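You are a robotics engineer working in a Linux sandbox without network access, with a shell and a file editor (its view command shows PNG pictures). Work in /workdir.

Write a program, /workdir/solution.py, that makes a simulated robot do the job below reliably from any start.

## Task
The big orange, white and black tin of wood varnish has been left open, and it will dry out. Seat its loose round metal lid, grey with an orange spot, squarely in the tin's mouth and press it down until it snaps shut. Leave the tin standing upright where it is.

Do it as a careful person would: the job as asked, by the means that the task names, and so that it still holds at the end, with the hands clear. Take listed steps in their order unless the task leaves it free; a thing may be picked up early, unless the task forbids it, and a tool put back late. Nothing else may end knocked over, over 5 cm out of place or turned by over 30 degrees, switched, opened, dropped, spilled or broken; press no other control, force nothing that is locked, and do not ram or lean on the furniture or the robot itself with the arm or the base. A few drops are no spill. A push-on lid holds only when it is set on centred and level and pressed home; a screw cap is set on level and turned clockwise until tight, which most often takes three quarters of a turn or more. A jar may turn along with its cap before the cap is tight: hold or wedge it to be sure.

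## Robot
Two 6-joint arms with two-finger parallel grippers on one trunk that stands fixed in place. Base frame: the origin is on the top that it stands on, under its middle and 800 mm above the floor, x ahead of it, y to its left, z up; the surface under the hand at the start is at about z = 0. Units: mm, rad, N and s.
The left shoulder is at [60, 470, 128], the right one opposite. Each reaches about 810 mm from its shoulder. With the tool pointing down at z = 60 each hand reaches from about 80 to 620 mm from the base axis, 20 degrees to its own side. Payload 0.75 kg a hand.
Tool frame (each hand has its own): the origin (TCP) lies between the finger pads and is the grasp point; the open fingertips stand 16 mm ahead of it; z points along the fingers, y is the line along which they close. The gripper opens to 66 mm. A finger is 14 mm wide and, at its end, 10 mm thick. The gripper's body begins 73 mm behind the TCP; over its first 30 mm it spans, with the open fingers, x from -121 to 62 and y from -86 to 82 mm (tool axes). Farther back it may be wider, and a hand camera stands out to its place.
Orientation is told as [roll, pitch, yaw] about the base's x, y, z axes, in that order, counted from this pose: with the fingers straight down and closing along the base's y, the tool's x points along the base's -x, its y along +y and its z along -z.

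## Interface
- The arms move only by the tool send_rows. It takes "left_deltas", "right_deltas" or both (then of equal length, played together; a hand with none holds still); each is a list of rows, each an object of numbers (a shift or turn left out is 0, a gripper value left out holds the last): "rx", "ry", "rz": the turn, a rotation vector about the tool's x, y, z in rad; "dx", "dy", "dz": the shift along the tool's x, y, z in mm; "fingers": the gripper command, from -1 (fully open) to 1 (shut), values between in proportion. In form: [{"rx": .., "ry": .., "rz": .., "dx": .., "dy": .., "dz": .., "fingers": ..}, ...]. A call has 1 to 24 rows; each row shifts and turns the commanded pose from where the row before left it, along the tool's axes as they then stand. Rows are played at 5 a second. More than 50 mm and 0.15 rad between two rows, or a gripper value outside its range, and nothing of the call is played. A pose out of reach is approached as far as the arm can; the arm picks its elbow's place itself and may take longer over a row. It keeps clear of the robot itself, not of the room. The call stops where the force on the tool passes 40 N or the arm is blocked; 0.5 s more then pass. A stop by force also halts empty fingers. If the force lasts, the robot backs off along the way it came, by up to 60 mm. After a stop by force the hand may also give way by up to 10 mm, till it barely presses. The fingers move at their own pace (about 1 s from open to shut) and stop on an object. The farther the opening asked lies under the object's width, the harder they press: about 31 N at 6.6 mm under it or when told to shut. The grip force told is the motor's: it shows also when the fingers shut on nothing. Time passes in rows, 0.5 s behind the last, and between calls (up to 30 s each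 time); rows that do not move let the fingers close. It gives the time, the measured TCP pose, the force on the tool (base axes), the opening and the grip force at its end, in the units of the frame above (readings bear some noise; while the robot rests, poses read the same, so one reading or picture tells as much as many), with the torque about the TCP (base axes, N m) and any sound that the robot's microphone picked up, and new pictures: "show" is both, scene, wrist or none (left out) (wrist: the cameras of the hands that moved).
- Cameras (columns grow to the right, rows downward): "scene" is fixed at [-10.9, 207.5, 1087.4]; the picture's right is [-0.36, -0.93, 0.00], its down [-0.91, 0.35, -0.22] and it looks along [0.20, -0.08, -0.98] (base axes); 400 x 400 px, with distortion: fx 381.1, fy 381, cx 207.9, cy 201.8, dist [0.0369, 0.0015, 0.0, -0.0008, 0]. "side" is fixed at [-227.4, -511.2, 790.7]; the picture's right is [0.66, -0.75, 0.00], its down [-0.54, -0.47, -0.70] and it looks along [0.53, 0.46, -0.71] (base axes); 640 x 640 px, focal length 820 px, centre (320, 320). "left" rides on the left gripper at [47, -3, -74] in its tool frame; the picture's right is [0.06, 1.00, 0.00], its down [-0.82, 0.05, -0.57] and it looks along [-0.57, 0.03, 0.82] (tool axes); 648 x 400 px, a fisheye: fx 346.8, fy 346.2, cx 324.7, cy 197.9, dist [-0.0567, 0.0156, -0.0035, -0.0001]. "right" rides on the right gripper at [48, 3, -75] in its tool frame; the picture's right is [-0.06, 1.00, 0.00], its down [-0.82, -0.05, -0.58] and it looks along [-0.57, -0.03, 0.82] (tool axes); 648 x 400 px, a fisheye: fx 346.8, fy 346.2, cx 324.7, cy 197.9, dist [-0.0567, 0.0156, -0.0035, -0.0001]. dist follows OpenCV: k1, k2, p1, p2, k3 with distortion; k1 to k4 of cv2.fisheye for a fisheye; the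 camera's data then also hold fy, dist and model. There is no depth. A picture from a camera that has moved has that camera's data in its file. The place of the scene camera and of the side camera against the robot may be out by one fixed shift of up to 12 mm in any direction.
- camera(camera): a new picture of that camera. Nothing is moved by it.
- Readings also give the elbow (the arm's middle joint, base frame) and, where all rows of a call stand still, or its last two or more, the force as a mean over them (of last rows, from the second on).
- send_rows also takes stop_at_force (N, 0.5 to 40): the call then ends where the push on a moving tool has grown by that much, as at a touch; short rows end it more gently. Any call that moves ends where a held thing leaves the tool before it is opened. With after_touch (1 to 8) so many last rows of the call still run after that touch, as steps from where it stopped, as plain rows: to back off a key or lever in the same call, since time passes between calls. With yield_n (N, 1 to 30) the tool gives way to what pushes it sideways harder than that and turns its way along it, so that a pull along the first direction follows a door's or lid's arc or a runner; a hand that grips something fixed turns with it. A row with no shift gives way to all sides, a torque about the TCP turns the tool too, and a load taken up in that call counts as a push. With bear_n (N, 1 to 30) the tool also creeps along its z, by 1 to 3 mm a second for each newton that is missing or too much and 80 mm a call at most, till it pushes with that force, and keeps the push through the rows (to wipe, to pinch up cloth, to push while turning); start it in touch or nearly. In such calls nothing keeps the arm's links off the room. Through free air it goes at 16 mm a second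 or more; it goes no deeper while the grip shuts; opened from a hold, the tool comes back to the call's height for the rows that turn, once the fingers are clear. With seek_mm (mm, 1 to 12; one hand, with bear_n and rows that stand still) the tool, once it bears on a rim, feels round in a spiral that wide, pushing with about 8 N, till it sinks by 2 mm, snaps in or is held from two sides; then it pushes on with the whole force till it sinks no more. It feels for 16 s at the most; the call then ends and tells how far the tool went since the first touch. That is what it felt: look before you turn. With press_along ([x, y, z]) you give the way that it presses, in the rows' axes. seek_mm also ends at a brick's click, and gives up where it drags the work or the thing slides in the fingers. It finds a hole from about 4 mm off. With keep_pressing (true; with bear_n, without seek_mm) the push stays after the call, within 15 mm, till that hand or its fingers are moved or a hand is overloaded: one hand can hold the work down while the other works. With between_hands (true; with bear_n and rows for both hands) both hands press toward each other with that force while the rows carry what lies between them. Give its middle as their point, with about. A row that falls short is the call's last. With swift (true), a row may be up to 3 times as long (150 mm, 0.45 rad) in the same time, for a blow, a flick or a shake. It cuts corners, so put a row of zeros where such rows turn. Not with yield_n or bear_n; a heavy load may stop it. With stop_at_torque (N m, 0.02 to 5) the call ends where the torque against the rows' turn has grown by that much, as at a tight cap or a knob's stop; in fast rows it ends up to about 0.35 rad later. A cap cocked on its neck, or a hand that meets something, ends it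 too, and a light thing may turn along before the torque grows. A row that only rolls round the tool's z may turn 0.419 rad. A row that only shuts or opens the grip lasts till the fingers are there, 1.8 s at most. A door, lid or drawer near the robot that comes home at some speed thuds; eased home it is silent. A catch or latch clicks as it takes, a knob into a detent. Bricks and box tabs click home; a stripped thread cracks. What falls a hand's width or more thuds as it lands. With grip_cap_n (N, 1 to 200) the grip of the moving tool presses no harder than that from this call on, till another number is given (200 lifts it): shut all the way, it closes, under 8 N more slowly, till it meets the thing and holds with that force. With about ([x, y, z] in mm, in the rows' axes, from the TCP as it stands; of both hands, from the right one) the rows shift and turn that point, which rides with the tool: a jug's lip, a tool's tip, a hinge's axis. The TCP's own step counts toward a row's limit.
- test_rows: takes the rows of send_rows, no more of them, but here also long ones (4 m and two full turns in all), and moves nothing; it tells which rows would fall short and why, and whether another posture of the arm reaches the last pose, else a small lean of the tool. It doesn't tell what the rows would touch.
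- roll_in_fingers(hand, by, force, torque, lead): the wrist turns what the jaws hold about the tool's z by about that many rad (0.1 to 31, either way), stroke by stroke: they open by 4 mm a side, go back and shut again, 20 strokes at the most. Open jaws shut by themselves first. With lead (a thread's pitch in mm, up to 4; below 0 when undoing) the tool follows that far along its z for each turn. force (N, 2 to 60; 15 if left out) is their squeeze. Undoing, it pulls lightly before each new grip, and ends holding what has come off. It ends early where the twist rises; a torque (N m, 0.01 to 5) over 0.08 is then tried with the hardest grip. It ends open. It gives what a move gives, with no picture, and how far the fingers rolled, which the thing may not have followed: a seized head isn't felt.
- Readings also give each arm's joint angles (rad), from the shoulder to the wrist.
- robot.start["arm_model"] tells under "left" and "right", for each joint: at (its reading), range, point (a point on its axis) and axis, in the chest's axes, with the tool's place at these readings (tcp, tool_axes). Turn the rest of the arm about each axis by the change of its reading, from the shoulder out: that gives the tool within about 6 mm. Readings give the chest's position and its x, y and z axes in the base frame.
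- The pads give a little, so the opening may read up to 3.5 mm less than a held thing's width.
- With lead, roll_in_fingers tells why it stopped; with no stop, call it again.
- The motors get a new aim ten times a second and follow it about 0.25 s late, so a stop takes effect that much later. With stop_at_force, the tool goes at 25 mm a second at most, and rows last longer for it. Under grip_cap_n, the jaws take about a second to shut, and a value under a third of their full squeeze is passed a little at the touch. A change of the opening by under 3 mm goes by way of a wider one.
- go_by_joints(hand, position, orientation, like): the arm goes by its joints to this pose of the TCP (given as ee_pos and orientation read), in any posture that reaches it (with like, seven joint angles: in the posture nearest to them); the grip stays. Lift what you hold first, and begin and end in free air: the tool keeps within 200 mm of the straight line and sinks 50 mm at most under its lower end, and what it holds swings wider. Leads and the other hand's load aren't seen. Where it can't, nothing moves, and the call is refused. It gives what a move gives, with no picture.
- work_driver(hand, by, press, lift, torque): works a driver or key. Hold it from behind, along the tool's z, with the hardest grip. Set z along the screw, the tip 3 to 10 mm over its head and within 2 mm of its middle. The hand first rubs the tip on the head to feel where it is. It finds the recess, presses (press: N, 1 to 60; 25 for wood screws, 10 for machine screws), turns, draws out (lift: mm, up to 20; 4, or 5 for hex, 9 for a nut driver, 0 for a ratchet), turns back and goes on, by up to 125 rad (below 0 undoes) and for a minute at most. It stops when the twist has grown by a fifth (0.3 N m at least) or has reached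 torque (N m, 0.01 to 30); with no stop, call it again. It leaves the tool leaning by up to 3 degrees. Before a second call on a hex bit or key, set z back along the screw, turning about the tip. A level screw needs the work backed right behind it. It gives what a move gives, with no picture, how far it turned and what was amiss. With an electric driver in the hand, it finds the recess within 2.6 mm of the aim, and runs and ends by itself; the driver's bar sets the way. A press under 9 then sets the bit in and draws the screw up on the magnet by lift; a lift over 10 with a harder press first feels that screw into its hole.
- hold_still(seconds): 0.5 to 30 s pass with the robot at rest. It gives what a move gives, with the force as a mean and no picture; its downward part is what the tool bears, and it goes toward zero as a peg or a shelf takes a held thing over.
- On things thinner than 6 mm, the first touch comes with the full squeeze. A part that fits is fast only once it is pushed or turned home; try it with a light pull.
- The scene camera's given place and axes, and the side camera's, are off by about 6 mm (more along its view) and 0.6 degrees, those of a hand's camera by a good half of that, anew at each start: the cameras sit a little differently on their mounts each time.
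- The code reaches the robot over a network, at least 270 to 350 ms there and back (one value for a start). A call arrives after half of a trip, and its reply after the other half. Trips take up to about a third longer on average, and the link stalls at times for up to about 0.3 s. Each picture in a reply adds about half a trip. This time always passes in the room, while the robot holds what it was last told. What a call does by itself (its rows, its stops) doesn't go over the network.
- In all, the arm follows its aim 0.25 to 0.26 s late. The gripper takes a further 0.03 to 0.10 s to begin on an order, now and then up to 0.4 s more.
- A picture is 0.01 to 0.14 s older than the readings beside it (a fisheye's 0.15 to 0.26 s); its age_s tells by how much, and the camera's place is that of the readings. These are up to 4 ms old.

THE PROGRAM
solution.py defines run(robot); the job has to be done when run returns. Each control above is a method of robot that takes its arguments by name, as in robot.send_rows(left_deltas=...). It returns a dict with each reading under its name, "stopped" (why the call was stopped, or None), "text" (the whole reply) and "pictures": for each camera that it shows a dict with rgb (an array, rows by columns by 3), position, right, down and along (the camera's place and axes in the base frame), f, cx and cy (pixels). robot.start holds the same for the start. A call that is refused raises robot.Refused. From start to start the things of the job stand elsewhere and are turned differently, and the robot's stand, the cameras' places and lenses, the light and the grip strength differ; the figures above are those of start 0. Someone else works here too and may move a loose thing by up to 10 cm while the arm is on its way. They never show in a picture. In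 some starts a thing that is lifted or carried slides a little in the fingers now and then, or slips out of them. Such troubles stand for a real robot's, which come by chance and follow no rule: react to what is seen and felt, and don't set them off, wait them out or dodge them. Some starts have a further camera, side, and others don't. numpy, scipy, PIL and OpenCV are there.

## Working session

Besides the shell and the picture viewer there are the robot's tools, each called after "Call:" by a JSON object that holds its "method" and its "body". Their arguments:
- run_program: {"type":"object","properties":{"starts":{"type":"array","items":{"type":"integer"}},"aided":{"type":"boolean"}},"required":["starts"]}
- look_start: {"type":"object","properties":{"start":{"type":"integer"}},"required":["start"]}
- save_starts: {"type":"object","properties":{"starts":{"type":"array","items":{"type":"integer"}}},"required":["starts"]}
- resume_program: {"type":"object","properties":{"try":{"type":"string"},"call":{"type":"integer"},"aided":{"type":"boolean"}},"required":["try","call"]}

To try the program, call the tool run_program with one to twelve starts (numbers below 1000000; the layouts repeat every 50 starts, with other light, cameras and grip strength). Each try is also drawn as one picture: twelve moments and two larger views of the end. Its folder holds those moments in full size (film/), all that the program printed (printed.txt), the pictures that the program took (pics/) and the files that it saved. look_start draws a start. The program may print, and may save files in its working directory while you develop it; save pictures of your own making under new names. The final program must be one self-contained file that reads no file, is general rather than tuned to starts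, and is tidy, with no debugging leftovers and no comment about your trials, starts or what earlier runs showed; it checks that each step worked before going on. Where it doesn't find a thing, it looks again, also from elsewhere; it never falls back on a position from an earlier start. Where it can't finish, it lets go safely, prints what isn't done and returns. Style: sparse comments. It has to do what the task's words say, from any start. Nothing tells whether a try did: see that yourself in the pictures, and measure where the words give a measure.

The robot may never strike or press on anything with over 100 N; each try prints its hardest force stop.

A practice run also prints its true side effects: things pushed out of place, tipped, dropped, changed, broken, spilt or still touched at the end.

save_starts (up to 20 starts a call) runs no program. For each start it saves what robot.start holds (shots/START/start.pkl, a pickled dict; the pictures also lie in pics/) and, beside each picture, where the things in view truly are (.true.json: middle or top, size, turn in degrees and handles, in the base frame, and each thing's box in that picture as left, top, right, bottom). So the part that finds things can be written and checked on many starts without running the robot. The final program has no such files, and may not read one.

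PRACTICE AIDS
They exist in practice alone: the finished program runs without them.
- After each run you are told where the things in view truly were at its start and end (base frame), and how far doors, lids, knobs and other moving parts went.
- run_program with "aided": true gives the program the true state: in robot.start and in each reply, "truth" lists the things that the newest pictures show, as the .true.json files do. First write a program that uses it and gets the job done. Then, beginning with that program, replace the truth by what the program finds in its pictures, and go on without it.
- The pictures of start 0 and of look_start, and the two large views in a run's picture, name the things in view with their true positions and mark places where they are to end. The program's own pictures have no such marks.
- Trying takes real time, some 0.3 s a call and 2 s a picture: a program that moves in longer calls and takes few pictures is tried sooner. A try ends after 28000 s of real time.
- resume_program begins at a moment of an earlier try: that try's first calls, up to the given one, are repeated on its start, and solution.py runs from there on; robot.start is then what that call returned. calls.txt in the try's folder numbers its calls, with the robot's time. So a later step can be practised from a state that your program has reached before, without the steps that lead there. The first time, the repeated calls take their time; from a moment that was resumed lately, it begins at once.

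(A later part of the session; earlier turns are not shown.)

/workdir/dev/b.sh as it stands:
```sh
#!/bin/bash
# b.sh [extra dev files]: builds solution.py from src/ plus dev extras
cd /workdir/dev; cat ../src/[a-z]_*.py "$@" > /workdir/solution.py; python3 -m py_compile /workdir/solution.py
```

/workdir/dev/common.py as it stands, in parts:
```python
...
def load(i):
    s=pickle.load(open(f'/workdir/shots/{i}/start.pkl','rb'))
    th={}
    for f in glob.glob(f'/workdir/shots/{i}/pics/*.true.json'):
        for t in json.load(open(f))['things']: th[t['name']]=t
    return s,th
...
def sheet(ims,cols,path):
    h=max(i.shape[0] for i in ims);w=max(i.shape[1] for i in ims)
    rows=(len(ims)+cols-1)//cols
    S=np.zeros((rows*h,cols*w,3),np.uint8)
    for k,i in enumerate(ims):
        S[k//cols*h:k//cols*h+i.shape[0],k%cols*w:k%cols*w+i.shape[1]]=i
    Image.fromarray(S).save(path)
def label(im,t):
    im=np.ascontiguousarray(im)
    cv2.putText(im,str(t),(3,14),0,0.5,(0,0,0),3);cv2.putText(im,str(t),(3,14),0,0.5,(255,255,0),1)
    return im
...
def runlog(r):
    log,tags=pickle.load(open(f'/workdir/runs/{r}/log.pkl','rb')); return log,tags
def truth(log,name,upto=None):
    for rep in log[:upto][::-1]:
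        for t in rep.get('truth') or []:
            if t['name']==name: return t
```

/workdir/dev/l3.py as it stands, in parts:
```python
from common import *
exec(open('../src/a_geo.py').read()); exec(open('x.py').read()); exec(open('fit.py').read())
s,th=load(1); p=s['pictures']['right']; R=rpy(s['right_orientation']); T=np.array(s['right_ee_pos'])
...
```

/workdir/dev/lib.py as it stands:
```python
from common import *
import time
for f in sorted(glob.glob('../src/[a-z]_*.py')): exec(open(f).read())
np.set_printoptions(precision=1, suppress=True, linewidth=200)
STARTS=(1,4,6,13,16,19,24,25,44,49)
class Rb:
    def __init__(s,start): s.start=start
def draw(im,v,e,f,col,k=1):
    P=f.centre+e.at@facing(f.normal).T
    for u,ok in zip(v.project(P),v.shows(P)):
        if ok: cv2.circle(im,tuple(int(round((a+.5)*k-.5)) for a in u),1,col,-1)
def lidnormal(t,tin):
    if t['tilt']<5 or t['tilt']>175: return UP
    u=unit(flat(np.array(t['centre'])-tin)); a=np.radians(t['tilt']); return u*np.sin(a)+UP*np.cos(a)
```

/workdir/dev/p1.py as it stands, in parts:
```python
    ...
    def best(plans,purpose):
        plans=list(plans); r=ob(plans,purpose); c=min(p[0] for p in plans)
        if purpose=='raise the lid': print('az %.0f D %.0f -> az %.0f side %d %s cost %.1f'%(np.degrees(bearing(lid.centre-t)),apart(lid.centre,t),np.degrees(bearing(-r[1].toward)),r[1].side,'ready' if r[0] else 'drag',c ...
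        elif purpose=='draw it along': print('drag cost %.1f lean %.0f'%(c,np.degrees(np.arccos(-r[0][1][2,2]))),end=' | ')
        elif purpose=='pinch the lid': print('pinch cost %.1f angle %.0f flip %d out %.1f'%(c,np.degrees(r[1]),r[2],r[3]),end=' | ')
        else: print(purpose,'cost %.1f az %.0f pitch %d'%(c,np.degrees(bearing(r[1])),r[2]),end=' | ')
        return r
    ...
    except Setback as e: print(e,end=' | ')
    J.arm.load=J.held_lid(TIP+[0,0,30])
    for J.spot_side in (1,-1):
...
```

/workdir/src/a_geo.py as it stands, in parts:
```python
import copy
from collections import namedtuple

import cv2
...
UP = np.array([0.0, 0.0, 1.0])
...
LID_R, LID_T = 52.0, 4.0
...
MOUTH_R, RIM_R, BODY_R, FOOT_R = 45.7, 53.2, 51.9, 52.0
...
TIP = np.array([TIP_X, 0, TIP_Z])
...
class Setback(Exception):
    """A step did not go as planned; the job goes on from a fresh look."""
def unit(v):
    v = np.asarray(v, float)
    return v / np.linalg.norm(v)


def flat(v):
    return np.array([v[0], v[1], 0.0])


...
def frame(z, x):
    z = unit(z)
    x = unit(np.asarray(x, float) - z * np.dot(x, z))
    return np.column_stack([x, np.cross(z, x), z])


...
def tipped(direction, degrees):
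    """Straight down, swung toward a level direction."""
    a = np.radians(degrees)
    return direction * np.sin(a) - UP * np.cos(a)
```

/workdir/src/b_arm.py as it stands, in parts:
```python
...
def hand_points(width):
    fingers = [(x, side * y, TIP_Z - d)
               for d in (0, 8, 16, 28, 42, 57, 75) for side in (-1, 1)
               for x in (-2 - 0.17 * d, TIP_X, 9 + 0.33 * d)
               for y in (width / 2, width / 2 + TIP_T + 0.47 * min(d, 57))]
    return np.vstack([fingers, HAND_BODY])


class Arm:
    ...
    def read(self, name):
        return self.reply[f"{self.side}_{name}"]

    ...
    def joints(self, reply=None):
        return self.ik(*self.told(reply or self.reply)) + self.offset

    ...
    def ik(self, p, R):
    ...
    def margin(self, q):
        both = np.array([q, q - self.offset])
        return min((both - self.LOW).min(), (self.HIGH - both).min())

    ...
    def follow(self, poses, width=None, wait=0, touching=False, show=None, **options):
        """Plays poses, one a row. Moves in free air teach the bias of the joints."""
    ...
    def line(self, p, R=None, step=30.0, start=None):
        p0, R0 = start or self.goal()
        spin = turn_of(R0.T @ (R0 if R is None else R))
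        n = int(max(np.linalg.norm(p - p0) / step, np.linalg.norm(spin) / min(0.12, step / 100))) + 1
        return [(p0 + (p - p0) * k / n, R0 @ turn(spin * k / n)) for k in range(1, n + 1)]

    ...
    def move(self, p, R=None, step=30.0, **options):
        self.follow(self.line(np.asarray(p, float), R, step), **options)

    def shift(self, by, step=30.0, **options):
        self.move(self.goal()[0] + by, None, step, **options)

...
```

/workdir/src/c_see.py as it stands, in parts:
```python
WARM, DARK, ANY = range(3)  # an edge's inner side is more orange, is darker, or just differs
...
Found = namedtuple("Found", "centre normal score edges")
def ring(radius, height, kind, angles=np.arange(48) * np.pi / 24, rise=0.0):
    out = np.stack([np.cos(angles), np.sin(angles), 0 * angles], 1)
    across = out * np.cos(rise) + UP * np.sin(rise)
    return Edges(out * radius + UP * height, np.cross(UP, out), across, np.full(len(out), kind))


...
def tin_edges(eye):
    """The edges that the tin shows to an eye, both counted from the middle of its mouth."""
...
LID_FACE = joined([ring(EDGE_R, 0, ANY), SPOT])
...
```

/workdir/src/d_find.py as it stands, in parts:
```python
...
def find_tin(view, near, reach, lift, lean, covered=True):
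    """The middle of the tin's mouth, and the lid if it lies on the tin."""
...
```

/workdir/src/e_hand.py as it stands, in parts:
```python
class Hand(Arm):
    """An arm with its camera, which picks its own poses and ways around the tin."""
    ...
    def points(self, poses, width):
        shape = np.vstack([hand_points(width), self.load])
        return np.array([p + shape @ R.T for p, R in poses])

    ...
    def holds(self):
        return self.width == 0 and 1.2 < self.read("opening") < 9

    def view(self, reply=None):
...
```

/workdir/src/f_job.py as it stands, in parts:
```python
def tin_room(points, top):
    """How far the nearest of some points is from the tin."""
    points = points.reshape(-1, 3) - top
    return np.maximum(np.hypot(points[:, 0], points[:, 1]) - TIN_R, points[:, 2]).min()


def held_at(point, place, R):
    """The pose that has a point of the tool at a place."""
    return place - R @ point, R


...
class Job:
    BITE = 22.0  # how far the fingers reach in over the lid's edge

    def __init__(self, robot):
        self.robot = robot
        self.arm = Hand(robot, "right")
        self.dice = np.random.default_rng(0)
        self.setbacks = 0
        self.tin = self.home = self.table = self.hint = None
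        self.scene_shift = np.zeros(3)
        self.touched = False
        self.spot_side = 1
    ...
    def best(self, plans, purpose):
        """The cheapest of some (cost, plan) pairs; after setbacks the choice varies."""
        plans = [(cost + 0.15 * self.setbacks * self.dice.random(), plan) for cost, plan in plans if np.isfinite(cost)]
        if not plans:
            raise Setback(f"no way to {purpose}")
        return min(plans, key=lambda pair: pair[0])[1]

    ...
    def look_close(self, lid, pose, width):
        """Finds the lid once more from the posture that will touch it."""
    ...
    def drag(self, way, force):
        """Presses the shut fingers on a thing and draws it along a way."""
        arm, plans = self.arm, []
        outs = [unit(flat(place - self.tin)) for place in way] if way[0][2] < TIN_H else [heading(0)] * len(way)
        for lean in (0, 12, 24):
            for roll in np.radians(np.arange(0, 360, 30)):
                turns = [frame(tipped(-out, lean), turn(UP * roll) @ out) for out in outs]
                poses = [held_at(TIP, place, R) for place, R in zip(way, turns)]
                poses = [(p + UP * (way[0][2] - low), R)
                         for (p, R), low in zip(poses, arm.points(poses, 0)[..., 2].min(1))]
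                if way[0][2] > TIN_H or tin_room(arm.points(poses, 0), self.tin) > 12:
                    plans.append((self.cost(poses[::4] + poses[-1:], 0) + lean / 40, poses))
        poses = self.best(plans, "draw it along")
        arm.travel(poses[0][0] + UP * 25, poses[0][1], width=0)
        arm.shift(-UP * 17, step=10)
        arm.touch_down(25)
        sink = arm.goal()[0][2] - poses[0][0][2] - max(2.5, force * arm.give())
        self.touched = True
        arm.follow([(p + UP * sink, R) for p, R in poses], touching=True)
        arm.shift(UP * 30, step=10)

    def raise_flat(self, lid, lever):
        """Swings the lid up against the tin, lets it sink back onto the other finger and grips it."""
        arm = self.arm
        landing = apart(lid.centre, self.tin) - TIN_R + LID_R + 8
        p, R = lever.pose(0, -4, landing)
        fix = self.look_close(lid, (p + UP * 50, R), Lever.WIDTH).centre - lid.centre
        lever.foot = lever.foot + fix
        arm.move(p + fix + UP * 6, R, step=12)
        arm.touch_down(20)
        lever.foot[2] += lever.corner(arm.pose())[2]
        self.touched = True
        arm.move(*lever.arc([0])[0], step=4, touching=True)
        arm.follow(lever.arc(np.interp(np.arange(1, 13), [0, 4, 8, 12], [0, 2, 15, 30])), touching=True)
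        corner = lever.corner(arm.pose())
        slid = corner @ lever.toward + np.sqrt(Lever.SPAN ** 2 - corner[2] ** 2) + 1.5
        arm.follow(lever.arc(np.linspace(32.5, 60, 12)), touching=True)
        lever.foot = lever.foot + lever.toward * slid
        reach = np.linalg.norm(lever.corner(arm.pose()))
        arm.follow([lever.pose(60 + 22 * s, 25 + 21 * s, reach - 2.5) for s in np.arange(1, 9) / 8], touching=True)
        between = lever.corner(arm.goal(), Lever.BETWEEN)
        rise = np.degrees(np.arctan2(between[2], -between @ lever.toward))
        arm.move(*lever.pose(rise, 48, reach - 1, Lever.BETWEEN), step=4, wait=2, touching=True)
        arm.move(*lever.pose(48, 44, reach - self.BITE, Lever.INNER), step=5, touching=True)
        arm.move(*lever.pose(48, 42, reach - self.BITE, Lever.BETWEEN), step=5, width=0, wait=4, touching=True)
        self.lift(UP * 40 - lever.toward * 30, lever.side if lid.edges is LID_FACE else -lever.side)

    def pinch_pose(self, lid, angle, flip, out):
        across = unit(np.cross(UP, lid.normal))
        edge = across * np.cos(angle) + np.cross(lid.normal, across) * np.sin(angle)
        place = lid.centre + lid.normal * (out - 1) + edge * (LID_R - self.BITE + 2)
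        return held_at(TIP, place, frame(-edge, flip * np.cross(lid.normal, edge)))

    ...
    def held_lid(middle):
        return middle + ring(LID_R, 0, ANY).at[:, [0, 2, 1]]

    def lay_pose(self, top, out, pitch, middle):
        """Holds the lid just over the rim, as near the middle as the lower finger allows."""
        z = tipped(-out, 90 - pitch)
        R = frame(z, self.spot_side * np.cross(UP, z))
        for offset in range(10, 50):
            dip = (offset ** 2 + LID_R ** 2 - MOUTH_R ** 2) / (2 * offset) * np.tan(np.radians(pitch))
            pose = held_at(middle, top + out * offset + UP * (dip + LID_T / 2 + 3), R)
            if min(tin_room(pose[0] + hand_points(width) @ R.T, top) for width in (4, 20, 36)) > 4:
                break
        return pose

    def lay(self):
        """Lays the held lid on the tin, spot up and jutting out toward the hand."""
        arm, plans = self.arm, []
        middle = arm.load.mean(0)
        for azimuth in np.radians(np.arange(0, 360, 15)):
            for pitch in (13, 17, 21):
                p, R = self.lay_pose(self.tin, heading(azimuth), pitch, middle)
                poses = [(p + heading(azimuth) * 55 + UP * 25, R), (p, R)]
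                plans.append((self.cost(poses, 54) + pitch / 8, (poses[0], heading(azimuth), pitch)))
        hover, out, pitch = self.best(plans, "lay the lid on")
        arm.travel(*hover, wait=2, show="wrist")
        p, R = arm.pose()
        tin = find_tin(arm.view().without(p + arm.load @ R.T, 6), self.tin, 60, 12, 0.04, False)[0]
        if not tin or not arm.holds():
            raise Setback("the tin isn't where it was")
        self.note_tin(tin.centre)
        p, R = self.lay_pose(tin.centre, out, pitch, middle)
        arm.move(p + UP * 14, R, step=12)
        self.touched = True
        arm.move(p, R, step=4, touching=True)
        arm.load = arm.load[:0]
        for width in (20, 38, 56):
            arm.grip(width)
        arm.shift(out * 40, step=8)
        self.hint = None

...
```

```bash
cd /workdir/dev; cat > p2.py <<'EOF'
from lib import *
LEAN={1:(-3,74,67),5:(33,-63,70),25:(61,13,82),29:(7,-74,66),43:(49,-37,83),13:(49,-40,82),14:(45,55,72),20:(50,52,70),45:(62,-5,83)}
def pp(lid,s,phi,beta,flip,out,bite,yaw=0):
    a=unit(np.cross(UP,lid.normal)); up=np.cross(lid.normal,a); a=a*s
    e=a*np.cos(phi)+up*np.sin(phi); z=-(a*np.cos(beta)+up*np.sin(beta))
    R=frame(z,flip*np.cross(lid.normal,z))
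    return held_at(TIP,lid.centre+lid.normal*(out-1)+e*(LID_R-bite),R)
for i,(x,y,ti) in LEAN.items():
    s,th=load(i); J=Job(Rb(s)); t=flat(th['wood varnish tin']['centre'])+UP*117; J.tin=t
    u=unit([x,y,0]); a=np.radians(ti); n=u*np.sin(a)+UP*np.cos(a)
    lid=Found(flat(t)+u*(53+52*np.cos(a))+UP*52*np.sin(a)+n*3,n,1,LID_FACE)
    print(i,t[:2],ti)
    for sd in (1,-1):
      for beta in (30,40,50,60,70):
        m=''
        for flip in (1,-1):
            mm=''
            for phi in (5,15,25):
                p,R=pp(lid,sd,np.radians(phi),np.radians(beta),flip,5,15)
                ps=[(p-R[:,2]*40+n*60,R),(p-R[:,2]*30,R),(p,R)]
                P=J.arm.points(ps,24); x_,y_,z_=P.reshape(-1,3).T
                e=J.arm.points([pp(lid,sd,np.radians(phi),np.radians(beta),flip,5,0)],24)
                mg=min(J.arm.margin(J.arm.ik(*q)) for q in ps)
                gap=(np.hypot(x_,y_)-np.where(z_<110,55,30)).min()
                mm+=' %.0f/%.0f'%(tin_room(e,t),tin_room(P,t))
            if mg>0.03 and gap>10 and z_.min()>25: m+=' f%+d mg %.2f gap %3.0f low %3.0f %s |'%(flip,mg,gap,z_.min(),mm)
        if m: print('   ',sd,beta,m)
EOF
python3 p2.py
```

```text
1 [ 204. -254.] 67
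    1 40  f+1 mg 0.14 gap  54 low  53  21/11 18/8 13/5 | f-1 mg 0.51 gap  51 low  28  20/8 16/5 12/2 |
    1 50  f+1 mg 0.36 gap  67 low  54  19/7 16/4 11/1 | f-1 mg 0.48 gap  64 low  53  15/2 12/-0 8/-3 |
    1 60  f+1 mg 0.49 gap  82 low  55  10/0 11/-2 7/-5 | f-1 mg 0.48 gap  78 low  55  7/-7 5/-9 1/-12 |
    1 70  f+1 mg 0.37 gap  98 low  55  5/-9 3/-11 -0/-14 | f-1 mg 0.38 gap  93 low  55  -4/-18 -6/-19 -8/-18 |
    -1 40  f+1 mg 0.39 gap 227 low  28  20/8 16/5 12/2 |
    -1 50  f+1 mg 0.56 gap 226 low  53  15/2 12/-0 8/-3 |
    -1 60  f+1 mg 0.73 gap 225 low  55  7/-7 5/-9 1/-12 | f-1 mg 0.06 gap 225 low  55  10/0 11/-2 7/-5 |
    -1 70  f+1 mg 0.90 gap 225 low  55  -4/-18 -6/-19 -8/-18 | f-1 mg 0.12 gap 209 low  55  5/-9 3/-11 -0/-14 |
5 [181.  38.] 70
25 [ 115. -180.] 82
    1 40  f+1 mg 0.04 gap  16 low  61  14/4 12/2 9/0 |
    1 50  f+1 mg 0.08 gap  32 low  62  13/2 11/1 8/-2 | f-1 mg 0.22 gap  28 low  62  12/-1 10/-2 7/-4 |
    1 60  f+1 mg 0.09 gap  39 low  62  11/-2 9/-3 6/-5 | f-1 mg 0.40 gap  39 low  62  7/-7 5/-8 1/-9 |
    1 70  f+1 mg 0.12 gap  44 low  63  5/-9 3/-10 -0/-11 | f-1 mg 0.59 gap  42 low  63  -3/-14 -3/-15 -3/-13 |
    -1 30  f-1 mg 0.27 gap 205 low  55  14/4 12/3 9/1 |
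    -1 40  f+1 mg 0.32 gap 204 low  35  14/3 12/1 9/-1 | f-1 mg 0.33 gap 204 low  61  14/4 12/2 9/0 |
    -1 50  f+1 mg 0.39 gap 204 low  62  12/-1 10/-2 7/-4 | f-1 mg 0.40 gap 194 low  62  13/2 11/1 8/-2 |
    -1 60  f+1 mg 0.42 gap 201 low  62  7/-7 5/-8 1/-9 | f-1 mg 0.42 gap 170 low  62  11/-2 9/-3 6/-5 |
    -1 70  f+1 mg 0.51 gap 193 low  63  -3/-14 -3/-15 -3/-13 | f-1 mg 0.51 gap 149 low  63  5/-9 3/-10 -0/-11 |
29 [200. -12.] 66
    1 70  f+1 mg 0.14 gap 122 low  55  3/-9 3/-11 -0/-14 | f-1 mg 0.13 gap 176 low  55  -4/-18 -6/-20 -9/-18 |
43 [153. -29.] 83
    1 70  f+1 mg 0.03 gap 112 low  64  5/-9 3/-10 -0/-10 | f-1 mg 0.23 gap 117 low  64  -3/-14 -3/-14 -3/-13 |
    -1 30  f-1 mg 0.32 gap  65 low  55  14/4 12/2 9/0 |
    -1 40  f+1 mg 0.28 gap  68 low  35  13/2 11/1 8/-1 | f-1 mg 0.28 gap  66 low  61  13/3 11/2 8/-0 |
    -1 50  f+1 mg 0.35 gap  71 low  62  12/-1 10/-2 7/-4 | f-1 mg 0.36 gap  68 low  62  13/2 11/0 8/-2 |
    -1 60  f+1 mg 0.47 gap  71 low  63  7/-7 5/-8 2/-9 | f-1 mg 0.48 gap  71 low  63  11/-2 9/-3 6/-6 |
    -1 70  f+1 mg 0.30 gap  71 low  64  -3/-14 -3/-14 -3/-13 | f-1 mg 0.66 gap  71 low  64  5/-9 3/-10 -0/-10 |
13 [ 131. -101.] 82
    1 50  f+1 mg 0.04 gap 117 low  62  13/2 11/1 8/-2 | f-1 mg 0.04 gap 120 low  62  12/-1 10/-2 7/-4 |
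    1 60  f+1 mg 0.05 gap 110 low  62  11/-2 9/-3 6/-5 | f-1 mg 0.24 gap 112 low  62  7/-7 5/-8 1/-9 |
    1 70  f+1 mg 0.06 gap 103 low  63  5/-9 3/-10 -0/-11 | f-1 mg 0.45 gap 106 low  63  -3/-14 -3/-15 -3/-13 |
    -1 30  f-1 mg 0.12 gap 119 low  55  14/4 12/3 9/1 |
    -1 40  f+1 mg 0.23 gap 123 low  35  14/3 12/1 9/-1 | f-1 mg 0.25 gap 121 low  61  14/4 12/2 9/0 |
    -1 50  f+1 mg 0.38 gap 116 low  62  12/-1 10/-2 7/-4 | f-1 mg 0.40 gap 113 low  62  13/2 11/1 8/-2 |
    -1 60  f+1 mg 0.53 gap 109 low  62  7/-7 5/-8 1/-9 | f-1 mg 0.53 gap 107 low  62  11/-2 9/-3 6/-5 |
    -1 70  f+1 mg 0.38 gap 103 low  63  -3/-14 -3/-15 -3/-13 | f-1 mg 0.66 gap 100 low  63  5/-9 3/-10 -0/-11 |
14 [ 158. -190.] 72
    1 70  f+1 mg 0.45 gap  41 low  58  5/-9 3/-11 -0/-12 |
    -1 30  f-1 mg 0.21 gap 218 low  52  20/10 17/8 12/5 |
    -1 40  f+1 mg 0.83 gap 218 low  30  18/6 15/4 11/2 | f-1 mg 0.32 gap 218 low  56  19/9 16/6 12/3 |
    -1 50  f+1 mg 0.80 gap 217 low  57  14/1 11/-1 7/-3 | f-1 mg 0.47 gap 216 low  57  17/5 14/3 10/0 |
    -1 60  f+1 mg 0.70 gap 216 low  58  7/-7 5/-9 1/-11 | f-1 mg 0.68 gap 189 low  58  13/-1 10/-2 6/-5 |
    -1 70  f+1 mg 0.59 gap 216 low  58  -3/-18 -5/-15 -7/-18 | f-1 mg 0.58 gap 164 low  58  5/-9 3/-11 -0/-12 |
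20 [ 141. -183.] 70
    1 70  f+1 mg 0.32 gap  27 low  57  5/-9 3/-11 -0/-12 |
    -1 30  f-1 mg 0.15 gap 205 low  51  21/11 17/9 13/6 |
    -1 40  f+1 mg 0.72 gap 204 low  29  19/7 16/5 11/2 | f-1 mg 0.28 gap 204 low  55  20/9 17/7 13/4 |
    -1 50  f+1 mg 0.70 gap 203 low  56  15/1 12/-1 8/-3 | f-1 mg 0.46 gap 202 low  56  18/6 15/4 11/1 |
    -1 60  f+1 mg 0.59 gap 203 low  56  7/-7 5/-9 1/-11 | f-1 mg 0.58 gap 175 low  56  10/-0 11/-2 6/-5 |
    -1 70  f+1 mg 0.48 gap 202 low  57  -3/-18 -6/-15 -7/-18 | f-1 mg 0.48 gap 150 low  57  5/-9 3/-11 -0/-12 |
45 [117. -78.] 83
    1 70  f-1 mg 0.31 gap  54 low  64  -3/-14 -3/-14 -3/-13 |
    -1 30  f-1 mg 0.05 gap 138 low  55  14/4 12/2 9/0 |
    -1 40  f+1 mg 0.08 gap 132 low  35  13/2 11/1 8/-1 | f-1 mg 0.07 gap 136 low  61  13/3 11/2 8/-0 |
    -1 60  f+1 mg 0.18 gap 118 low  63  7/-7 5/-8 2/-9 | f-1 mg 0.25 gap 113 low  63  11/-2 9/-3 6/-6 |
    -1 70  f+1 mg 0.04 gap 105 low  64  -3/-14 -3/-14 -3/-13 | f-1 mg 0.49 gap 100 low  64  5/-9 3/-10 -0/-10 |
```

```bash
cd /workdir/dev; cat > p2.py <<'EOF'
from lib import *
LEAN={1:(-3,74,67),5:(33,-63,70),29:(7,-74,66),45:(62,-5,83),43:(49,-37,83)}
def pp(lid,s,phi,beta,flip,out,bite,de=0):
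    a=unit(np.cross(UP,lid.normal)); up=np.cross(lid.normal,a); a=a*s
    e=a*np.cos(phi)+up*np.sin(phi); z=-(a*np.cos(beta)+up*np.sin(beta))
    R=frame(z*np.cos(de)-lid.normal*np.sin(de),flip*np.cross(lid.normal,z))
    return held_at(TIP,lid.centre+lid.normal*(out-1)+e*(LID_R-bite),R)
for i,(x,y,ti) in LEAN.items():
    s,th=load(i); J=Job(Rb(s)); t=flat(th['wood varnish tin']['centre'])+UP*117; J.tin=t
    u=unit([x,y,0]); a=np.radians(ti); n=u*np.sin(a)+UP*np.cos(a)
    lid=Found(flat(t)+u*(53+52*np.cos(a))+UP*52*np.sin(a)+n*3,n,1,LID_FACE)
    print(i,t[:2],ti)
    for de in (0,10,20):
     for sd in (1,-1):
      for beta in (45,55,65,75):
        m=''
        for flip in (1,-1):
            mm=''
            for phi in (5,15):
                p,R=pp(lid,sd,np.radians(phi),np.radians(beta),flip,3,16,np.radians(de))
                ps=[(p-R[:,2]*40+n*60,R),(p-R[:,2]*30,R),(p,R)]
                P=J.arm.points(ps,24); x_,y_,z_=P.reshape(-1,3).T
                e=J.arm.points([pp(lid,sd,np.radians(phi),np.radians(beta),flip,3,0,np.radians(de))],24)
                mg=min(J.arm.margin(J.arm.ik(*q)) for q in ps)
                gap=(np.hypot(x_,y_)-np.where(z_<110,55,30)).min()
                mm+=' %.0f/%.0f'%(tin_room(e,t),tin_room(P,t))
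            if mg>0.1 and gap>10 and z_.min()>25 and tin_room(e,t)>3: m+=' f%+d mg %.2f gap %3.0f low %3.0f %s |'%(flip,mg,gap,z_.min(),mm)
        if m: print('   de',de,sd,beta,m)
EOF
python3 p2.py
```

```text
1 [ 204. -254.] 67
   de 0 1 45  f+1 mg 0.20 gap  60 low  47  19/7 16/5 | f-1 mg 0.49 gap  56 low  34  17/4 14/1 |
   de 0 1 55  f+1 mg 0.45 gap  73 low  48  16/2 12/-0 | f-1 mg 0.47 gap  69 low  48  11/-4 8/-6 |
   de 0 1 65  f+1 mg 0.40 gap  89 low  48  4/-6 7/-7 |
   de 0 -1 45  f+1 mg 0.49 gap 227 low  34  17/4 14/1 |
   de 0 -1 55  f+1 mg 0.65 gap 226 low  48  11/-4 8/-6 |
   de 10 1 45  f+1 mg 0.40 gap  39 low  49  22/11 18/9 | f-1 mg 0.62 gap  34 low  43  21/9 18/6 |
   de 10 1 55  f+1 mg 0.61 gap  53 low  50  20/7 16/5 | f-1 mg 0.61 gap  49 low  50  16/2 13/-0 |
   de 10 1 65  f+1 mg 0.60 gap  70 low  51  13/-1 11/-2 | f-1 mg 0.61 gap  65 low  51  6/-9 4/-10 |
   de 10 -1 45  f+1 mg 0.39 gap 225 low  43  21/9 18/6 |
   de 10 -1 55  f+1 mg 0.55 gap 224 low  50  16/2 13/-0 | f-1 mg 0.16 gap 224 low  50  20/7 16/5 |
   de 10 -1 65  f+1 mg 0.72 gap 222 low  51  6/-9 4/-10 | f-1 mg 0.24 gap 203 low  51  13/-1 11/-2 |
   de 20 1 45  f+1 mg 0.55 gap  30 low  52  23/14 20/11 | f-1 mg 0.76 gap  25 low  50  23/13 20/11 |
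   de 20 1 55  f+1 mg 0.75 gap  44 low  53  22/12 19/9 | f-1 mg 0.75 gap  38 low  53  21/8 17/6 |
   de 20 1 65  f+1 mg 0.76 gap  60 low  55  18/5 15/3 | f-1 mg 0.75 gap  54 low  55  11/-3 8/-3 |
   de 20 1 75  f+1 mg 0.77 gap  77 low  56  8/-6 5/-5 |
   de 20 -1 45  f+1 mg 0.27 gap 223 low  50  23/13 20/11 | f-1 mg 0.17 gap 223 low  52  23/14 20/11 |
   de 20 -1 55  f+1 mg 0.43 gap 219 low  53  21/8 17/6 | f-1 mg 0.26 gap 209 low  53  22/12 19/9 |
   de 20 -1 65  f+1 mg 0.58 gap 213 low  55  11/-3 8/-3 | f-1 mg 0.36 gap 183 low  55  18/5 15/3 |
   de 20 -1 75  f-1 mg 0.50 gap 159 low  56  8/-6 5/-5 |
5 [181.  38.] 70
   de 10 -1 65  f+1 mg 0.84 gap  14 low  53  6/-9 4/-8 | f-1 mg 0.84 gap  16 low  53  13/-1 11/-2 |
   de 20 1 75  f+1 mg 0.36 gap 118 low  58  8/-5 5/-5 |
   de 20 -1 55  f+1 mg 0.57 gap  13 low  55  20/8 17/6 | f-1 mg 0.58 gap  27 low  55  21/10 17/8 |
   de 20 -1 65  f+1 mg 0.68 gap  29 low  57  11/-2 9/-3 | f-1 mg 0.68 gap  32 low  57  18/5 15/3 |
   de 20 -1 75  f-1 mg 0.82 gap  48 low  58  8/-5 5/-5 |
29 [200. -12.] 66
   de 10 1 45  f+1 mg 0.13 gap 191 low  49  22/12 19/9 | f-1 mg 0.13 gap 191 low  43  21/9 18/7 |
   de 10 1 55  f+1 mg 0.22 gap 164 low  50  20/7 16/5 | f-1 mg 0.22 gap 190 low  50  16/2 13/-0 |
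   de 10 1 65  f+1 mg 0.33 gap 139 low  51  13/-1 11/-2 | f-1 mg 0.33 gap 187 low  51  6/-9 4/-11 |
   de 20 1 45  f+1 mg 0.31 gap 194 low  51  24/14 20/12 | f-1 mg 0.31 gap 194 low  50  24/13 20/11 |
   de 20 1 55  f+1 mg 0.40 gap 168 low  53  23/12 19/9 | f-1 mg 0.40 gap 192 low  53  21/8 17/6 |
   de 20 1 65  f+1 mg 0.51 gap 143 low  54  18/5 15/3 | f-1 mg 0.51 gap 190 low  54  11/-3 8/-3 |
   de 20 1 75  f+1 mg 0.62 gap 123 low  55  8/-6 5/-5 |
   de 20 -1 55  f+1 mg 0.88 gap  16 low  53  21/8 17/6 | f-1 mg 0.89 gap  19 low  53  23/12 19/9 |
   de 20 -1 65  f+1 mg 0.91 gap  29 low  54  11/-3 8/-3 | f-1 mg 0.91 gap  35 low  54  18/5 15/3 |
   de 20 -1 75  f-1 mg 0.92 gap  49 low  55  8/-6 5/-5 |
45 [117. -78.] 83
   de 0 -1 55  f-1 mg 0.11 gap 120 low  56  11/-2 9/-3 |
   de 0 -1 65  f-1 mg 0.35 gap 106 low  57  8/-7 6/-8 |
   de 10 -1 45  f+1 mg 0.27 gap 138 low  47  13/2 11/1 | f-1 mg 0.26 gap 139 low  58  13/2 11/1 |
   de 10 -1 55  f+1 mg 0.29 gap 132 low  58  13/0 11/-1 | f-1 mg 0.30 gap 135 low  58  13/2 11/0 |
   de 10 -1 65  f+1 mg 0.45 gap 126 low  58  7/-7 5/-8 | f-1 mg 0.46 gap 121 low  58  11/-1 10/-3 |
   de 10 -1 75  f-1 mg 0.66 gap 107 low  59  4/-9 3/-10 |
   de 20 -1 45  f+1 mg 0.51 gap 141 low  42  16/4 14/3 | f-1 mg 0.51 gap 141 low  55  16/4 14/3 |
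   de 20 -1 55  f+1 mg 0.52 gap 140 low  55  14/3 12/2 | f-1 mg 0.53 gap 140 low  55  14/3 12/2 |
   de 20 -1 65  f+1 mg 0.62 gap 136 low  55  13/0 11/-1 | f-1 mg 0.63 gap 137 low  55  13/2 11/1 |
   de 20 -1 75  f-1 mg 0.78 gap 123 low  56  10/-2 8/-4 |
43 [153. -29.] 83
   de 0 -1 45  f+1 mg 0.29 gap  65 low  43  11/-1 10/-2 | f-1 mg 0.29 gap  63 low  55  11/0 10/-1 |
   de 0 -1 55  f+1 mg 0.39 gap  68 low  56  9/-5 7/-6 | f-1 mg 0.40 gap  65 low  56  11/-2 9/-3 |
   de 0 -1 65  f-1 mg 0.55 gap  69 low  57  8/-7 6/-8 |
   de 10 1 65  f-1 mg 0.16 gap 138 low  58  7/-7 5/-8 |
   de 10 -1 55  f-1 mg 0.19 gap  91 low  58  13/2 11/0 |
   de 10 -1 65  f-1 mg 0.41 gap  92 low  58  11/-1 10/-3 |
   de 10 -1 75  f-1 mg 0.63 gap  92 low  59  4/-9 3/-10 |
   de 20 1 65  f-1 mg 0.22 gap 151 low  55  13/0 11/-1 |
   de 20 -1 55  f-1 mg 0.11 gap 109 low  55  14/3 12/2 |
   de 20 -1 65  f-1 mg 0.35 gap 109 low  55  13/2 11/1 |
   de 20 -1 75  f-1 mg 0.59 gap 110 low  56  10/-2 8/-4 |
```

```bash
cd /workdir/src; python3 - <<'EOF'
s=open('f_job.py').read()
a=s.index("    def pinch_pose("); b=s.index("    def lay(self):")
s=s[:a]+'''    def pinch(self, lid, top, side, flip, entry, pitch, splay):
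        """Poses to look at a leaning lid, to start, to meet its edge and to grip it; and its middle in the hand."""
        level = unit(np.cross(UP, lid.normal))
        edge, back = (side * level * np.cos(a) + np.cross(lid.normal, level) * np.sin(a)
                      for a in np.radians([entry, pitch]))
        z = -back * np.cos(np.radians(splay)) - lid.normal * np.sin(np.radians(splay))
        R = frame(z, flip * np.cross(lid.normal, back))
        p = lid.centre + edge * LID_R + lid.normal * 4.5 - R @ TIP
        grip = p + z * self.BITE
        ease = np.clip(3 - tin_room(grip + hand_points(self.PINCH) @ R.T, top), 0, 12) * 1.3
        reach = self.BITE * back - LID_R * edge
        poses = [(p - z * 30 + lid.normal * 75, R), (p - z * 20, R), (p, R), (grip + lid.normal * ease, R)]
        return poses, TIP + [reach @ R[:, 0], 0, -reach @ back], ease

    def take_leaning(self, lid):
        """Pinches a leaning lid by its side, where the tin curves away behind it."""
        arm, plans = self.arm, []
        for plan in itertools.product((1, -1), (1, -1), (20, 30, 40), (40, 50, 60, 70), (0, 10, 20)):
            poses, _, ease = self.pinch(lid, self.tin, *plan)
            entry, pitch, splay = plan[2:]
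            room = tin_room(arm.points(poses[2:3], self.PINCH), self.tin)
            if room > 2 and pitch - entry <= 40 and arm.points(poses, self.PINCH)[..., 2].min() > 30:
                cost = max(0, 7 - room) / 3 + ease / 6 + splay / 20 + (pitch - entry) / 40
                plans.append((cost + self.cost(poses, self.PINCH), plan))
        plan = self.best(plans, "pinch the lid")
        found = self.look_close(lid, self.pinch(lid, self.tin, *plan)[0][0], self.PINCH)
        (_, start, edge, grip), middle, _ = self.pinch(found, self.tin + found.centre - lid.centre, *plan)
        arm.move(start[0] - start[1][:, 2] * 10, start[1], step=15)
        arm.move(*start, step=5)
        self.touched = True
        arm.follow(arm.line(*edge, step=6) + arm.line(*grip, step=5, start=edge), touching=True)
        arm.grip(0)
        side = np.sign(grip[1][:, 1] @ lid.normal)
        self.lift(UP * 25 + flat(lid.normal) * 30, side if lid.edges is LID_FACE else -side, middle)

    def lift(self, by, spot_side, middle):
        self.arm.shift(by, step=8, wait=1)
        if not self.arm.holds():
            raise Setback("the fingers didn't get the lid")
        self.spot_side = spot_side
        self.arm.load = middle + ring(LID_R, 0, ANY).at[:, [0, 2, 1]]

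    def lay_pose(self, top, out, pitch):
        """Holds the lid just over the rim, as near the middle as the lower finger allows."""
        z = tipped(-out, 90 - pitch)
        R = frame(z, self.spot_side * np.cross(UP, z))
        middle = self.arm.load.mean(0)
        jut, edge = unit(flat(R @ (TIP - middle))), (self.arm.load - middle) @ R.T
        fingers = np.vstack([hand_points(width) for width in (4, 20, 36)]) @ R.T
        for offset in range(10, 46):
            over_rim = np.linalg.norm(edge + jut * offset, axis=1) > MOUTH_R - 3
            p = top + jut * offset + UP * (LID_T / 2 + 2.5 - edge[over_rim, 2].min()) - R @ middle
            if tin_room(p + fingers, top) > 4:
                break
        return p, R

'''+s[b:]
s=s.replace('''        arm, plans = self.arm, []
        middle = arm.load.mean(0)
''','''        arm, plans = self.arm, []
''').replace(", pitch, middle)",", pitch)")
s=s.replace("lever.side if lid.edges is LID_FACE else -lever.side)","lever.side if lid.edges is LID_FACE else -lever.side,\n                  TIP + [0, 0, LID_R - self.BITE])")
s=s.replace("over the lid's edge\n","over the lid's edge\n    PINCH = 24.0\n")
open('f_job.py','w').write(s)
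s=open('a_geo.py').read().replace("import copy\n","import copy\nimport itertools\n"); open('a_geo.py','w').write(s)
s=open('../dev/p1.py').read()
s=s.replace("print('pinch cost %.1f angle %.0f flip %d out %.1f'%(c,np.degrees(r[1]),r[2],r[3]),end=' | ')","print('pinch cost %.1f'%c,r,end=' | ')").replace("J.held_lid(TIP+[0,0,30])","TIP+[-20,0,25]+ring(LID_R,0,ANY).at[:,[0,2,1]]")
open('../dev/p1.py','w').write(s)
EOF
cd ../dev; python3 p1.py 1 5 13 14 20 25 29 43 45; ./b.sh spy.py
```

```text
1 pinch cost 1.5 (1, -1, 30, 50, 0) | lay the lid on cost 2.3 az 180 pitch 13 | lay the lid on cost 2.3 az -60 pitch 13 | 0.5s
5 pinch cost 3.1 (-1, 1, 30, 60, 20) | lay the lid on cost 1.9 az -30 pitch 13 | lay the lid on cost 1.9 az -60 pitch 13 | 0.5s
13 pinch cost 2.8 (-1, 1, 20, 60, 0) | lay the lid on cost 1.9 az -45 pitch 13 | lay the lid on cost 1.8 az -45 pitch 13 | 0.6s
14 pinch cost 1.1 (-1, 1, 20, 50, 0) | lay the lid on cost 1.9 az -60 pitch 13 | lay the lid on cost 1.8 az -60 pitch 13 | 0.6s
20 pinch cost 1.1 (-1, 1, 20, 50, 0) | lay the lid on cost 2.1 az -165 pitch 13 | lay the lid on cost 1.9 az -45 pitch 13 | 0.6s
25 pinch cost 1.8 (-1, -1, 20, 50, 10) | lay the lid on cost 2.0 az -45 pitch 13 | lay the lid on cost 1.8 az -45 pitch 13 | 0.5s
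29 pinch cost 2.6 (1, 1, 30, 50, 20) | lay the lid on cost 1.9 az -45 pitch 13 | lay the lid on cost 1.9 az -60 pitch 13 | 0.7s
43 pinch cost 1.9 (-1, 1, 20, 50, 0) | lay the lid on cost 1.9 az -45 pitch 13 | lay the lid on cost 1.8 az -45 pitch 13 | 0.6s
45 pinch cost 2.4 (-1, 1, 20, 60, 10) | lay the lid on cost 1.9 az -45 pitch 13 | lay the lid on cost 1.8 az -30 pitch 13 | 0.6s
```

Call:
{"method": "run_program", "body": {"starts": [44,18,7], "aided": true}}

```text
start 44: the program ran to its end; ended at 90 s after 28 calls; force stops 0; side effects: none; picture: runs/018_start44/film.png
truly, at the start (base frame, mm): wood varnish tin middle [198.0, -147.0, 59.0], turned -131.0 degrees; model table middle [310.0, 325.0, 51.0], turned 172.0 degrees; plywood offcut middle [410.0, 495.0, 5.0], turned -145.0 degrees; plywood offcut middle [385.0, 550.0, 5.0], turned 160.0 degrees; paint mixing cup middle [260.0, 435.0, 23.0], turned -180.0 degrees; beeswax block middle [275.0, 540.0, 11.0], turned -85.0 degrees; model stool middle [480.0, 290.0, 38.0], turned -168.0 degrees; battery charger middle [520.0, 550.0, 14.0], turned -90.0 degrees; sanding block middle [425.0, 660.0, 15.0], turned -176.0 degrees; small wooden chair middle [627.0, -531.0, 165.0], turned 174.0 degrees; sponge middle [275.0, 655.0, 16.0]; turntable plate middle [624.0, -541.0, 72.0], turned to 0.0 degrees (shut 0.0, open 90.0); lid middle [200.0, -155.0, 119.0], turned -180.0 degrees; charging lead middle [602.0, 310.0, 2.0]; blue art brush middle [430.0, 205.0, 5.0], turned -3.0 degrees; rinsing glass middle [265.0, 205.0, 46.0], turned 180.0 degrees
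truly, at the end (base frame, mm): wood varnish tin middle [198.0, -146.0, 59.0], turned -131.0 degrees; model table middle [310.0, 325.0, 51.0], turned 172.0 degrees; paint mixing cup middle [260.0, 435.0, 23.0], turned -180.0 degrees; beeswax block middle [275.0, 540.0, 11.0], turned -85.0 degrees; plywood offcut middle [410.0, 495.0, 5.0], turned -145.0 degrees; plywood offcut middle [385.0, 550.0, 5.0], turned 160.0 degrees; model stool middle [480.0, 290.0, 38.0], turned -168.0 degrees; small wooden chair middle [627.0, -531.0, 165.0], turned 174.0 degrees; sponge middle [275.0, 655.0, 16.0]; rinsing glass middle [265.0, 205.0, 46.0], turned 180.0 degrees; lid middle [198.0, -146.0, 119.0], turned 179.0 degrees; battery charger middle [520.0, 550.0, 14.0], turned -90.0 degrees; sanding block middle [425.0, 660.0, 15.0], turned -176.0 degrees; turntable plate middle [624.0, -541.0, 72.0], turned to 0.0 degrees (shut 0.0, open 90.0); blue art brush middle [430.0, 205.0, 5.0], turned -3.0 degrees; red art brush middle [425.0, 165.0, 5.0], turned 3.0 degrees
truly, parts that move: turntable plate turns from 0 (shut) to 90 (open) degrees: 0 at the start, 0 to 0 on the way, 0 at the end; teach arm fore link turns from 0 (shut) to 100 (open) degrees: 0 at the start, 0 to 0 on the way, 0 at the end; teach arm upper link turns from 0 (shut) to 60 (open) degrees: -0 at the start, -0 to -0 on the way, -0 at the end; teach arm hand turns from 0 (shut) to 110 (open) degrees: 0 at the start, 0 to 0 on the way, 0 at the end; teach arm swivel turns from 0 (shut) to -45 (open) degrees: -0 at the start, -0 to -0 on the way, -0 at the end
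prepare 7 off [-0.  -0.1 -0.9  0.5  1.3 -0. ]
survey 11 F [  1.2  -7.2 120. ] t2 home [-0.1 -0.5] | [  2.  -8. 119.] t0
look_close 13 fix [ 2.7 -3.3  0.8] 0.75
centre 16 
survey 17 F [  1.7  -0.3 120. ] t2 home [ 2.  -0.9] | [  2.  -2. 119.] t0
HEARD 22 snap
press 25 
survey 26 F [ -0.8   0.3 120. ] t1 home [2.4 0.1] | [  0.   0. 119.] t0
The lid is shut.

start 18: the program ran to its end; ended at 146 s after 45 calls; force stops 0; side effects: small paint tin/cap is still touched; picture: runs/018_start18/film.png
truly, at the start (base frame, mm): wood varnish tin middle [91.0, -203.0, 59.0], turned -59.0 degrees; lid of the green paint middle [270.0, 45.0, 45.0], turned 180.0 degrees; lid of the blue paint middle [350.0, 45.0, 45.0], turned 180.0 degrees; pot of green paint middle [270.0, 45.0, 24.0], turned 180.0 degrees; pot of blue paint middle [350.0, 45.0, 24.0], turned 180.0 degrees; lid of the red paint middle [430.0, 45.0, 45.0], turned 180.0 degrees; rinsing glass middle [265.0, 155.0, 46.0], turned 180.0 degrees; pot of red paint middle [430.0, 45.0, 24.0], turned 180.0 degrees; red art brush middle [425.0, 115.0, 5.0], turned 3.0 degrees; stirring stick middle [480.0, -5.0, 2.0], turned -4.0 degrees; blue art brush middle [430.0, 155.0, 5.0], turned -3.0 degrees; lid middle [200.0, -205.0, 2.0], turned 180.0 degrees; model table middle [310.0, 275.0, 51.0], turned 172.0 degrees; red elbow wire middle [557.0, -152.0, 147.0]; teach arm upper link middle [563.0, -142.0, 127.0], turned to -0.0 degrees (shut 0.0, open 60.0); teach arm fore link middle [554.0, -168.0, 90.0], turned to 0.0 degrees (shut 0.0, open 100.0)
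truly, at the end (base frame, mm): wood varnish tin middle [74.0, -203.0, 59.0], turned -60.0 degrees; lid middle [299.0, -444.0, 264.0], turned 3.0 degrees; sponge middle [275.0, 605.0, 16.0]; sanding block middle [425.0, 610.0, 15.0], turned -176.0 degrees; red elbow wire middle [557.0, -152.0, 147.0]; turntable plate middle [623.0, -591.0, 72.0], turned to 0.0 degrees (shut 0.0, open 90.0); teach arm fore link middle [554.0, -168.0, 90.0], turned to 0.0 degrees (shut 0.0, open 100.0); teach arm upper link middle [563.0, -142.0, 127.0], turned to -0.0 degrees (shut 0.0, open 60.0)
truly, parts that move: teach arm upper link turns from 0 (shut) to 60 (open) degrees: -0 at the start, -0 to -0 on the way, -0 at the end; teach arm fore link turns from 0 (shut) to 100 (open) degrees: 0 at the start, 0 to 0 on the way, 0 at the end; teach arm hand turns from 0 (shut) to 110 (open) degrees: 0 at the start, 0 to 0 on the way, 0 at the end; turntable plate turns from 0 (shut) to 90 (open) degrees: 0 at the start, 0 to 0 on the way, 0 at the end; teach arm swivel turns from 0 (shut) to -45 (open) degrees: -0 at the start, -0 to -0 on the way, -0 at the end
prepare 10 off [ 0.1 -0.1 -0.4 -1.6  0.2  3.5]
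Setback: the looks at the tin don't agree
prepare 23 off [-0.  -0.1 -0.7 -2.4  0.3  3.6]
survey 25 F [107.7  -1.9   3. ] t0 home [-0.4 -0.6] | [109.  -2.   2.] t0
look_close 26 fix [3.  1.5 2.1] 0.88
raise_flat 38 open 2.2
lay 39 
Setback: the tin isn't where it was
lay 41 
Setback: the tin isn't where it was
lay 43 
Setback: the tin isn't where it was
Not done.

start 7: the program ran to its end; ended at 194 s after 64 calls; force stops 0; side effects: none; picture: runs/018_start7/film.png
truly, at the start (base frame, mm): wood varnish tin middle [118.0, -207.0, 59.0], turned -39.0 degrees; sanding block middle [425.0, 510.0, 15.0], turned -176.0 degrees; plywood offcut middle [385.0, 400.0, 5.0], turned 160.0 degrees; sponge middle [275.0, 505.0, 16.0]; plywood offcut middle [410.0, 345.0, 5.0], turned -145.0 degrees; battery charger middle [520.0, 400.0, 14.0], turned -90.0 degrees; beeswax block middle [275.0, 390.0, 11.0], turned -85.0 degrees; battery charger plug middle [628.0, 515.0, 78.0], turned -90.0 degrees; battery charger cord middle [574.0, 492.0, 11.0]; paint mixing cup middle [260.0, 285.0, 23.0], turned -180.0 degrees; model table middle [310.0, 175.0, 51.0], turned 172.0 degrees; lid middle [200.0, -305.0, 2.0], turned 180.0 degrees; teach arm upper link middle [563.0, -242.0, 127.0], turned to -0.0 degrees (shut 0.0, open 60.0); model stool middle [480.0, 140.0, 38.0], turned -168.0 degrees; teach arm fore link middle [554.0, -267.0, 90.0], turned to 0.0 degrees (shut 0.0, open 100.0); lid of the green paint middle [270.0, -55.0, 45.0], turned 180.0 degrees
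truly, at the end (base frame, mm): wood varnish tin middle [107.0, -195.0, 59.0], turned -41.0 degrees; teach arm fore link middle [554.0, -267.0, 90.0], turned to 0.0 degrees (shut 0.0, open 100.0); teach arm upper link middle [563.0, -242.0, 127.0], turned to -0.0 degrees (shut 0.0, open 60.0); lid middle [182.0, -273.0, 2.0], turned -172.0 degrees; teach arm hand middle [549.0, -251.0, 38.0], turned to 0.0 degrees (shut 0.0, open 110.0); beeswax block middle [275.0, 390.0, 11.0], turned -85.0 degrees; sponge middle [275.0, 505.0, 16.0]; teach arm swivel middle [587.0, -217.0, 85.0], turned to -0.0 degrees (shut 0.0, open -45.0); paint mixing cup middle [260.0, 285.0, 23.0], turned -180.0 degrees; yellow signal wire middle [619.0, -258.0, 68.0]; grey signal wire middle [622.0, -263.0, 64.0]; model table middle [310.0, 175.0, 51.0], turned 172.0 degrees; plywood offcut middle [385.0, 400.0, 5.0], turned 160.0 degrees; turntable plate middle [624.0, -691.0, 72.0], turned to 0.0 degrees (shut 0.0, open 90.0)
truly, parts that move: teach arm upper link turns from 0 (shut) to 60 (open) degrees: -0 at the start, -0 to -0 on the way, -0 at the end; teach arm fore link turns from 0 (shut) to 100 (open) degrees: 0 at the start, 0 to 0 on the way, 0 at the end; teach arm hand turns from 0 (shut) to 110 (open) degrees: 0 at the start, 0 to 0 on the way, 0 at the end; teach arm swivel turns from 0 (shut) to -45 (open) degrees: -0 at the start, -0 to -0 on the way, -0 at the end; turntable plate turns from 0 (shut) to 90 (open) degrees: 0 at the start, 0 to 0 on the way, 0 at the end
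prepare 7 off [-0.1 -0.1 -0.8  0.5  2.4  2.3]
Setback: the looks at the tin don't agree
prepare 17 off [-0.1 -0.2 -0.9  0.2  2.4  2.1]
Setback: the looks at the tin don't agree
prepare 26 off [-0.  -0.2 -0.8  0.2  2.5  1.8]
Setback: the looks at the tin don't agree
prepare 35 off [-0.  -0.4 -0.8 -0.1  2.4  1.7]
survey 37 F [ 80.8 -99.9   3. ] t0 home [-0.3 -3. ] | [ 82. -98.   2.] t0
drag 47 
survey 48 F [ 72.8 -84.4   3. ] t0 home [-0.2 -3.2] | [ 74. -83.   2.] t0
look_close 49 fix [ 3.9  8.1 -2.3] 0.92
raise_flat 62 open 0.0
Setback: the fingers didn't get the lid
Not done.
```

```bash
cd /workdir/dev; cat >> lib.py <<'EOF'
def replay(r):
    log,tags=runlog(r); return log,tags
def hand_at(log,st):
    H=Hand(Rb(log[0]),'right'); H.offset,H.mount=st[0],st[1]; return H
def pics(log,a=0,b=None):
    return [i for i in range(a,(b or len(log)-1)+1) if 'right' in (log[i].get('pictures') or {})]
EOF
cat > l15.py <<'EOF'
from lib import *
import sys
ims=[]
for r in sys.argv[1:]:
    log,tags=runlog(r); n=[t for t in tags if t[0]=='prepare'][-1]; st=[t for t in tags if t[1]>n[2]][0][3]
    H=hand_at(log,st); tin=st[2]; print(r,np.degrees(H.offset),H.mount,tin, truth(log,'wood varnish tin',n[2])['centre'])
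    for i in pics(log,n[1],n[2]):
        v=H.view(log[i]); f,l=find_tin(v,tin,30,12,.04,False); im=log[i]['pictures']['right']['rgb'].copy()
        if f: print('  ',i,f.centre-tin,np.degrees(f.normal[:2]),'%.2f'%f.score,np.degrees(H.joints(log[i]))); draw(im,v,f.edges,f,(0,255,0))
        ims.append(label(im,f'{r} {i}'))
log,tags=runlog('018_start18'); t=[t for t in tags if t[0]=='lay'][0]; H=hand_at(log,t[3]); i=t[2]; v=H.view(log[i]); im=log[i]['pictures']['right']['rgb'].copy()
f=Found(t[3][2],UP,0,0); draw(im,v,tin_edges(v.eye-f.centre),f,(0,255,0)); ims.append(im)
sheet(ims,3,'v.png')
EOF
rm -f v.png; python3 l15.py 018_start18 018_start7
```

```text
018_start18 [-0.  -0.1 -0.7 -2.4  0.3  3.6] [-2.6  3.2  3.1] [  95.  -207.4  117. ] [91.0, -203.0, 59.0]
   19 [-0.2 -0.6  0.3] [ 3.1 -1.1] 0.85 [ 63.9 -15.2   6.5   8.2  85.5 144. ]
   21 [-0.8  0.1 -2.5] [-0.4 -0.8] 0.77 [ 38.5 -23.9  21.6  26.7  92.6 -18.4]
   22 [0.6 0.6 0. ] [0.5 0. ] 0.77 [  49.2   -3.5    4.4   19.2   93.8 -132.1]
   23 [1.3 1.7 1.6] [ 0.6 -0.3] 0.82 [  71.2   22.9  -27.     6.1  112.  -146.6]
018_start7 [-0.  -0.4 -0.8 -0.1  2.4  1.7] [-0.   0.3  2.7] [ 113.4 -206.7  117. ] [118.0, -207.0, 59.0]
   32 [-0.1 -2.8  0.6] [0.4 0.4] 0.92 [ 56.5  -0.9  -5.7   3.9 111.7  17.8]
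   33 [-0.3  0.5 -2.5] [-0.2 -0.3] 0.62 [ 26.7 -21.3  20.2  26.2  97.2 -29.9]
   34 [0.8 1.2 0.3] [ 0.2 -0.3] 0.66 [  41.3   -3.8    4.5   18.7   96.2 -139.6]
   35 [0.4 1.6 1.2] [ 0.6 -0.4] 0.83 [  65.9   19.1  -22.     4.8  111.4 -152.5]
```

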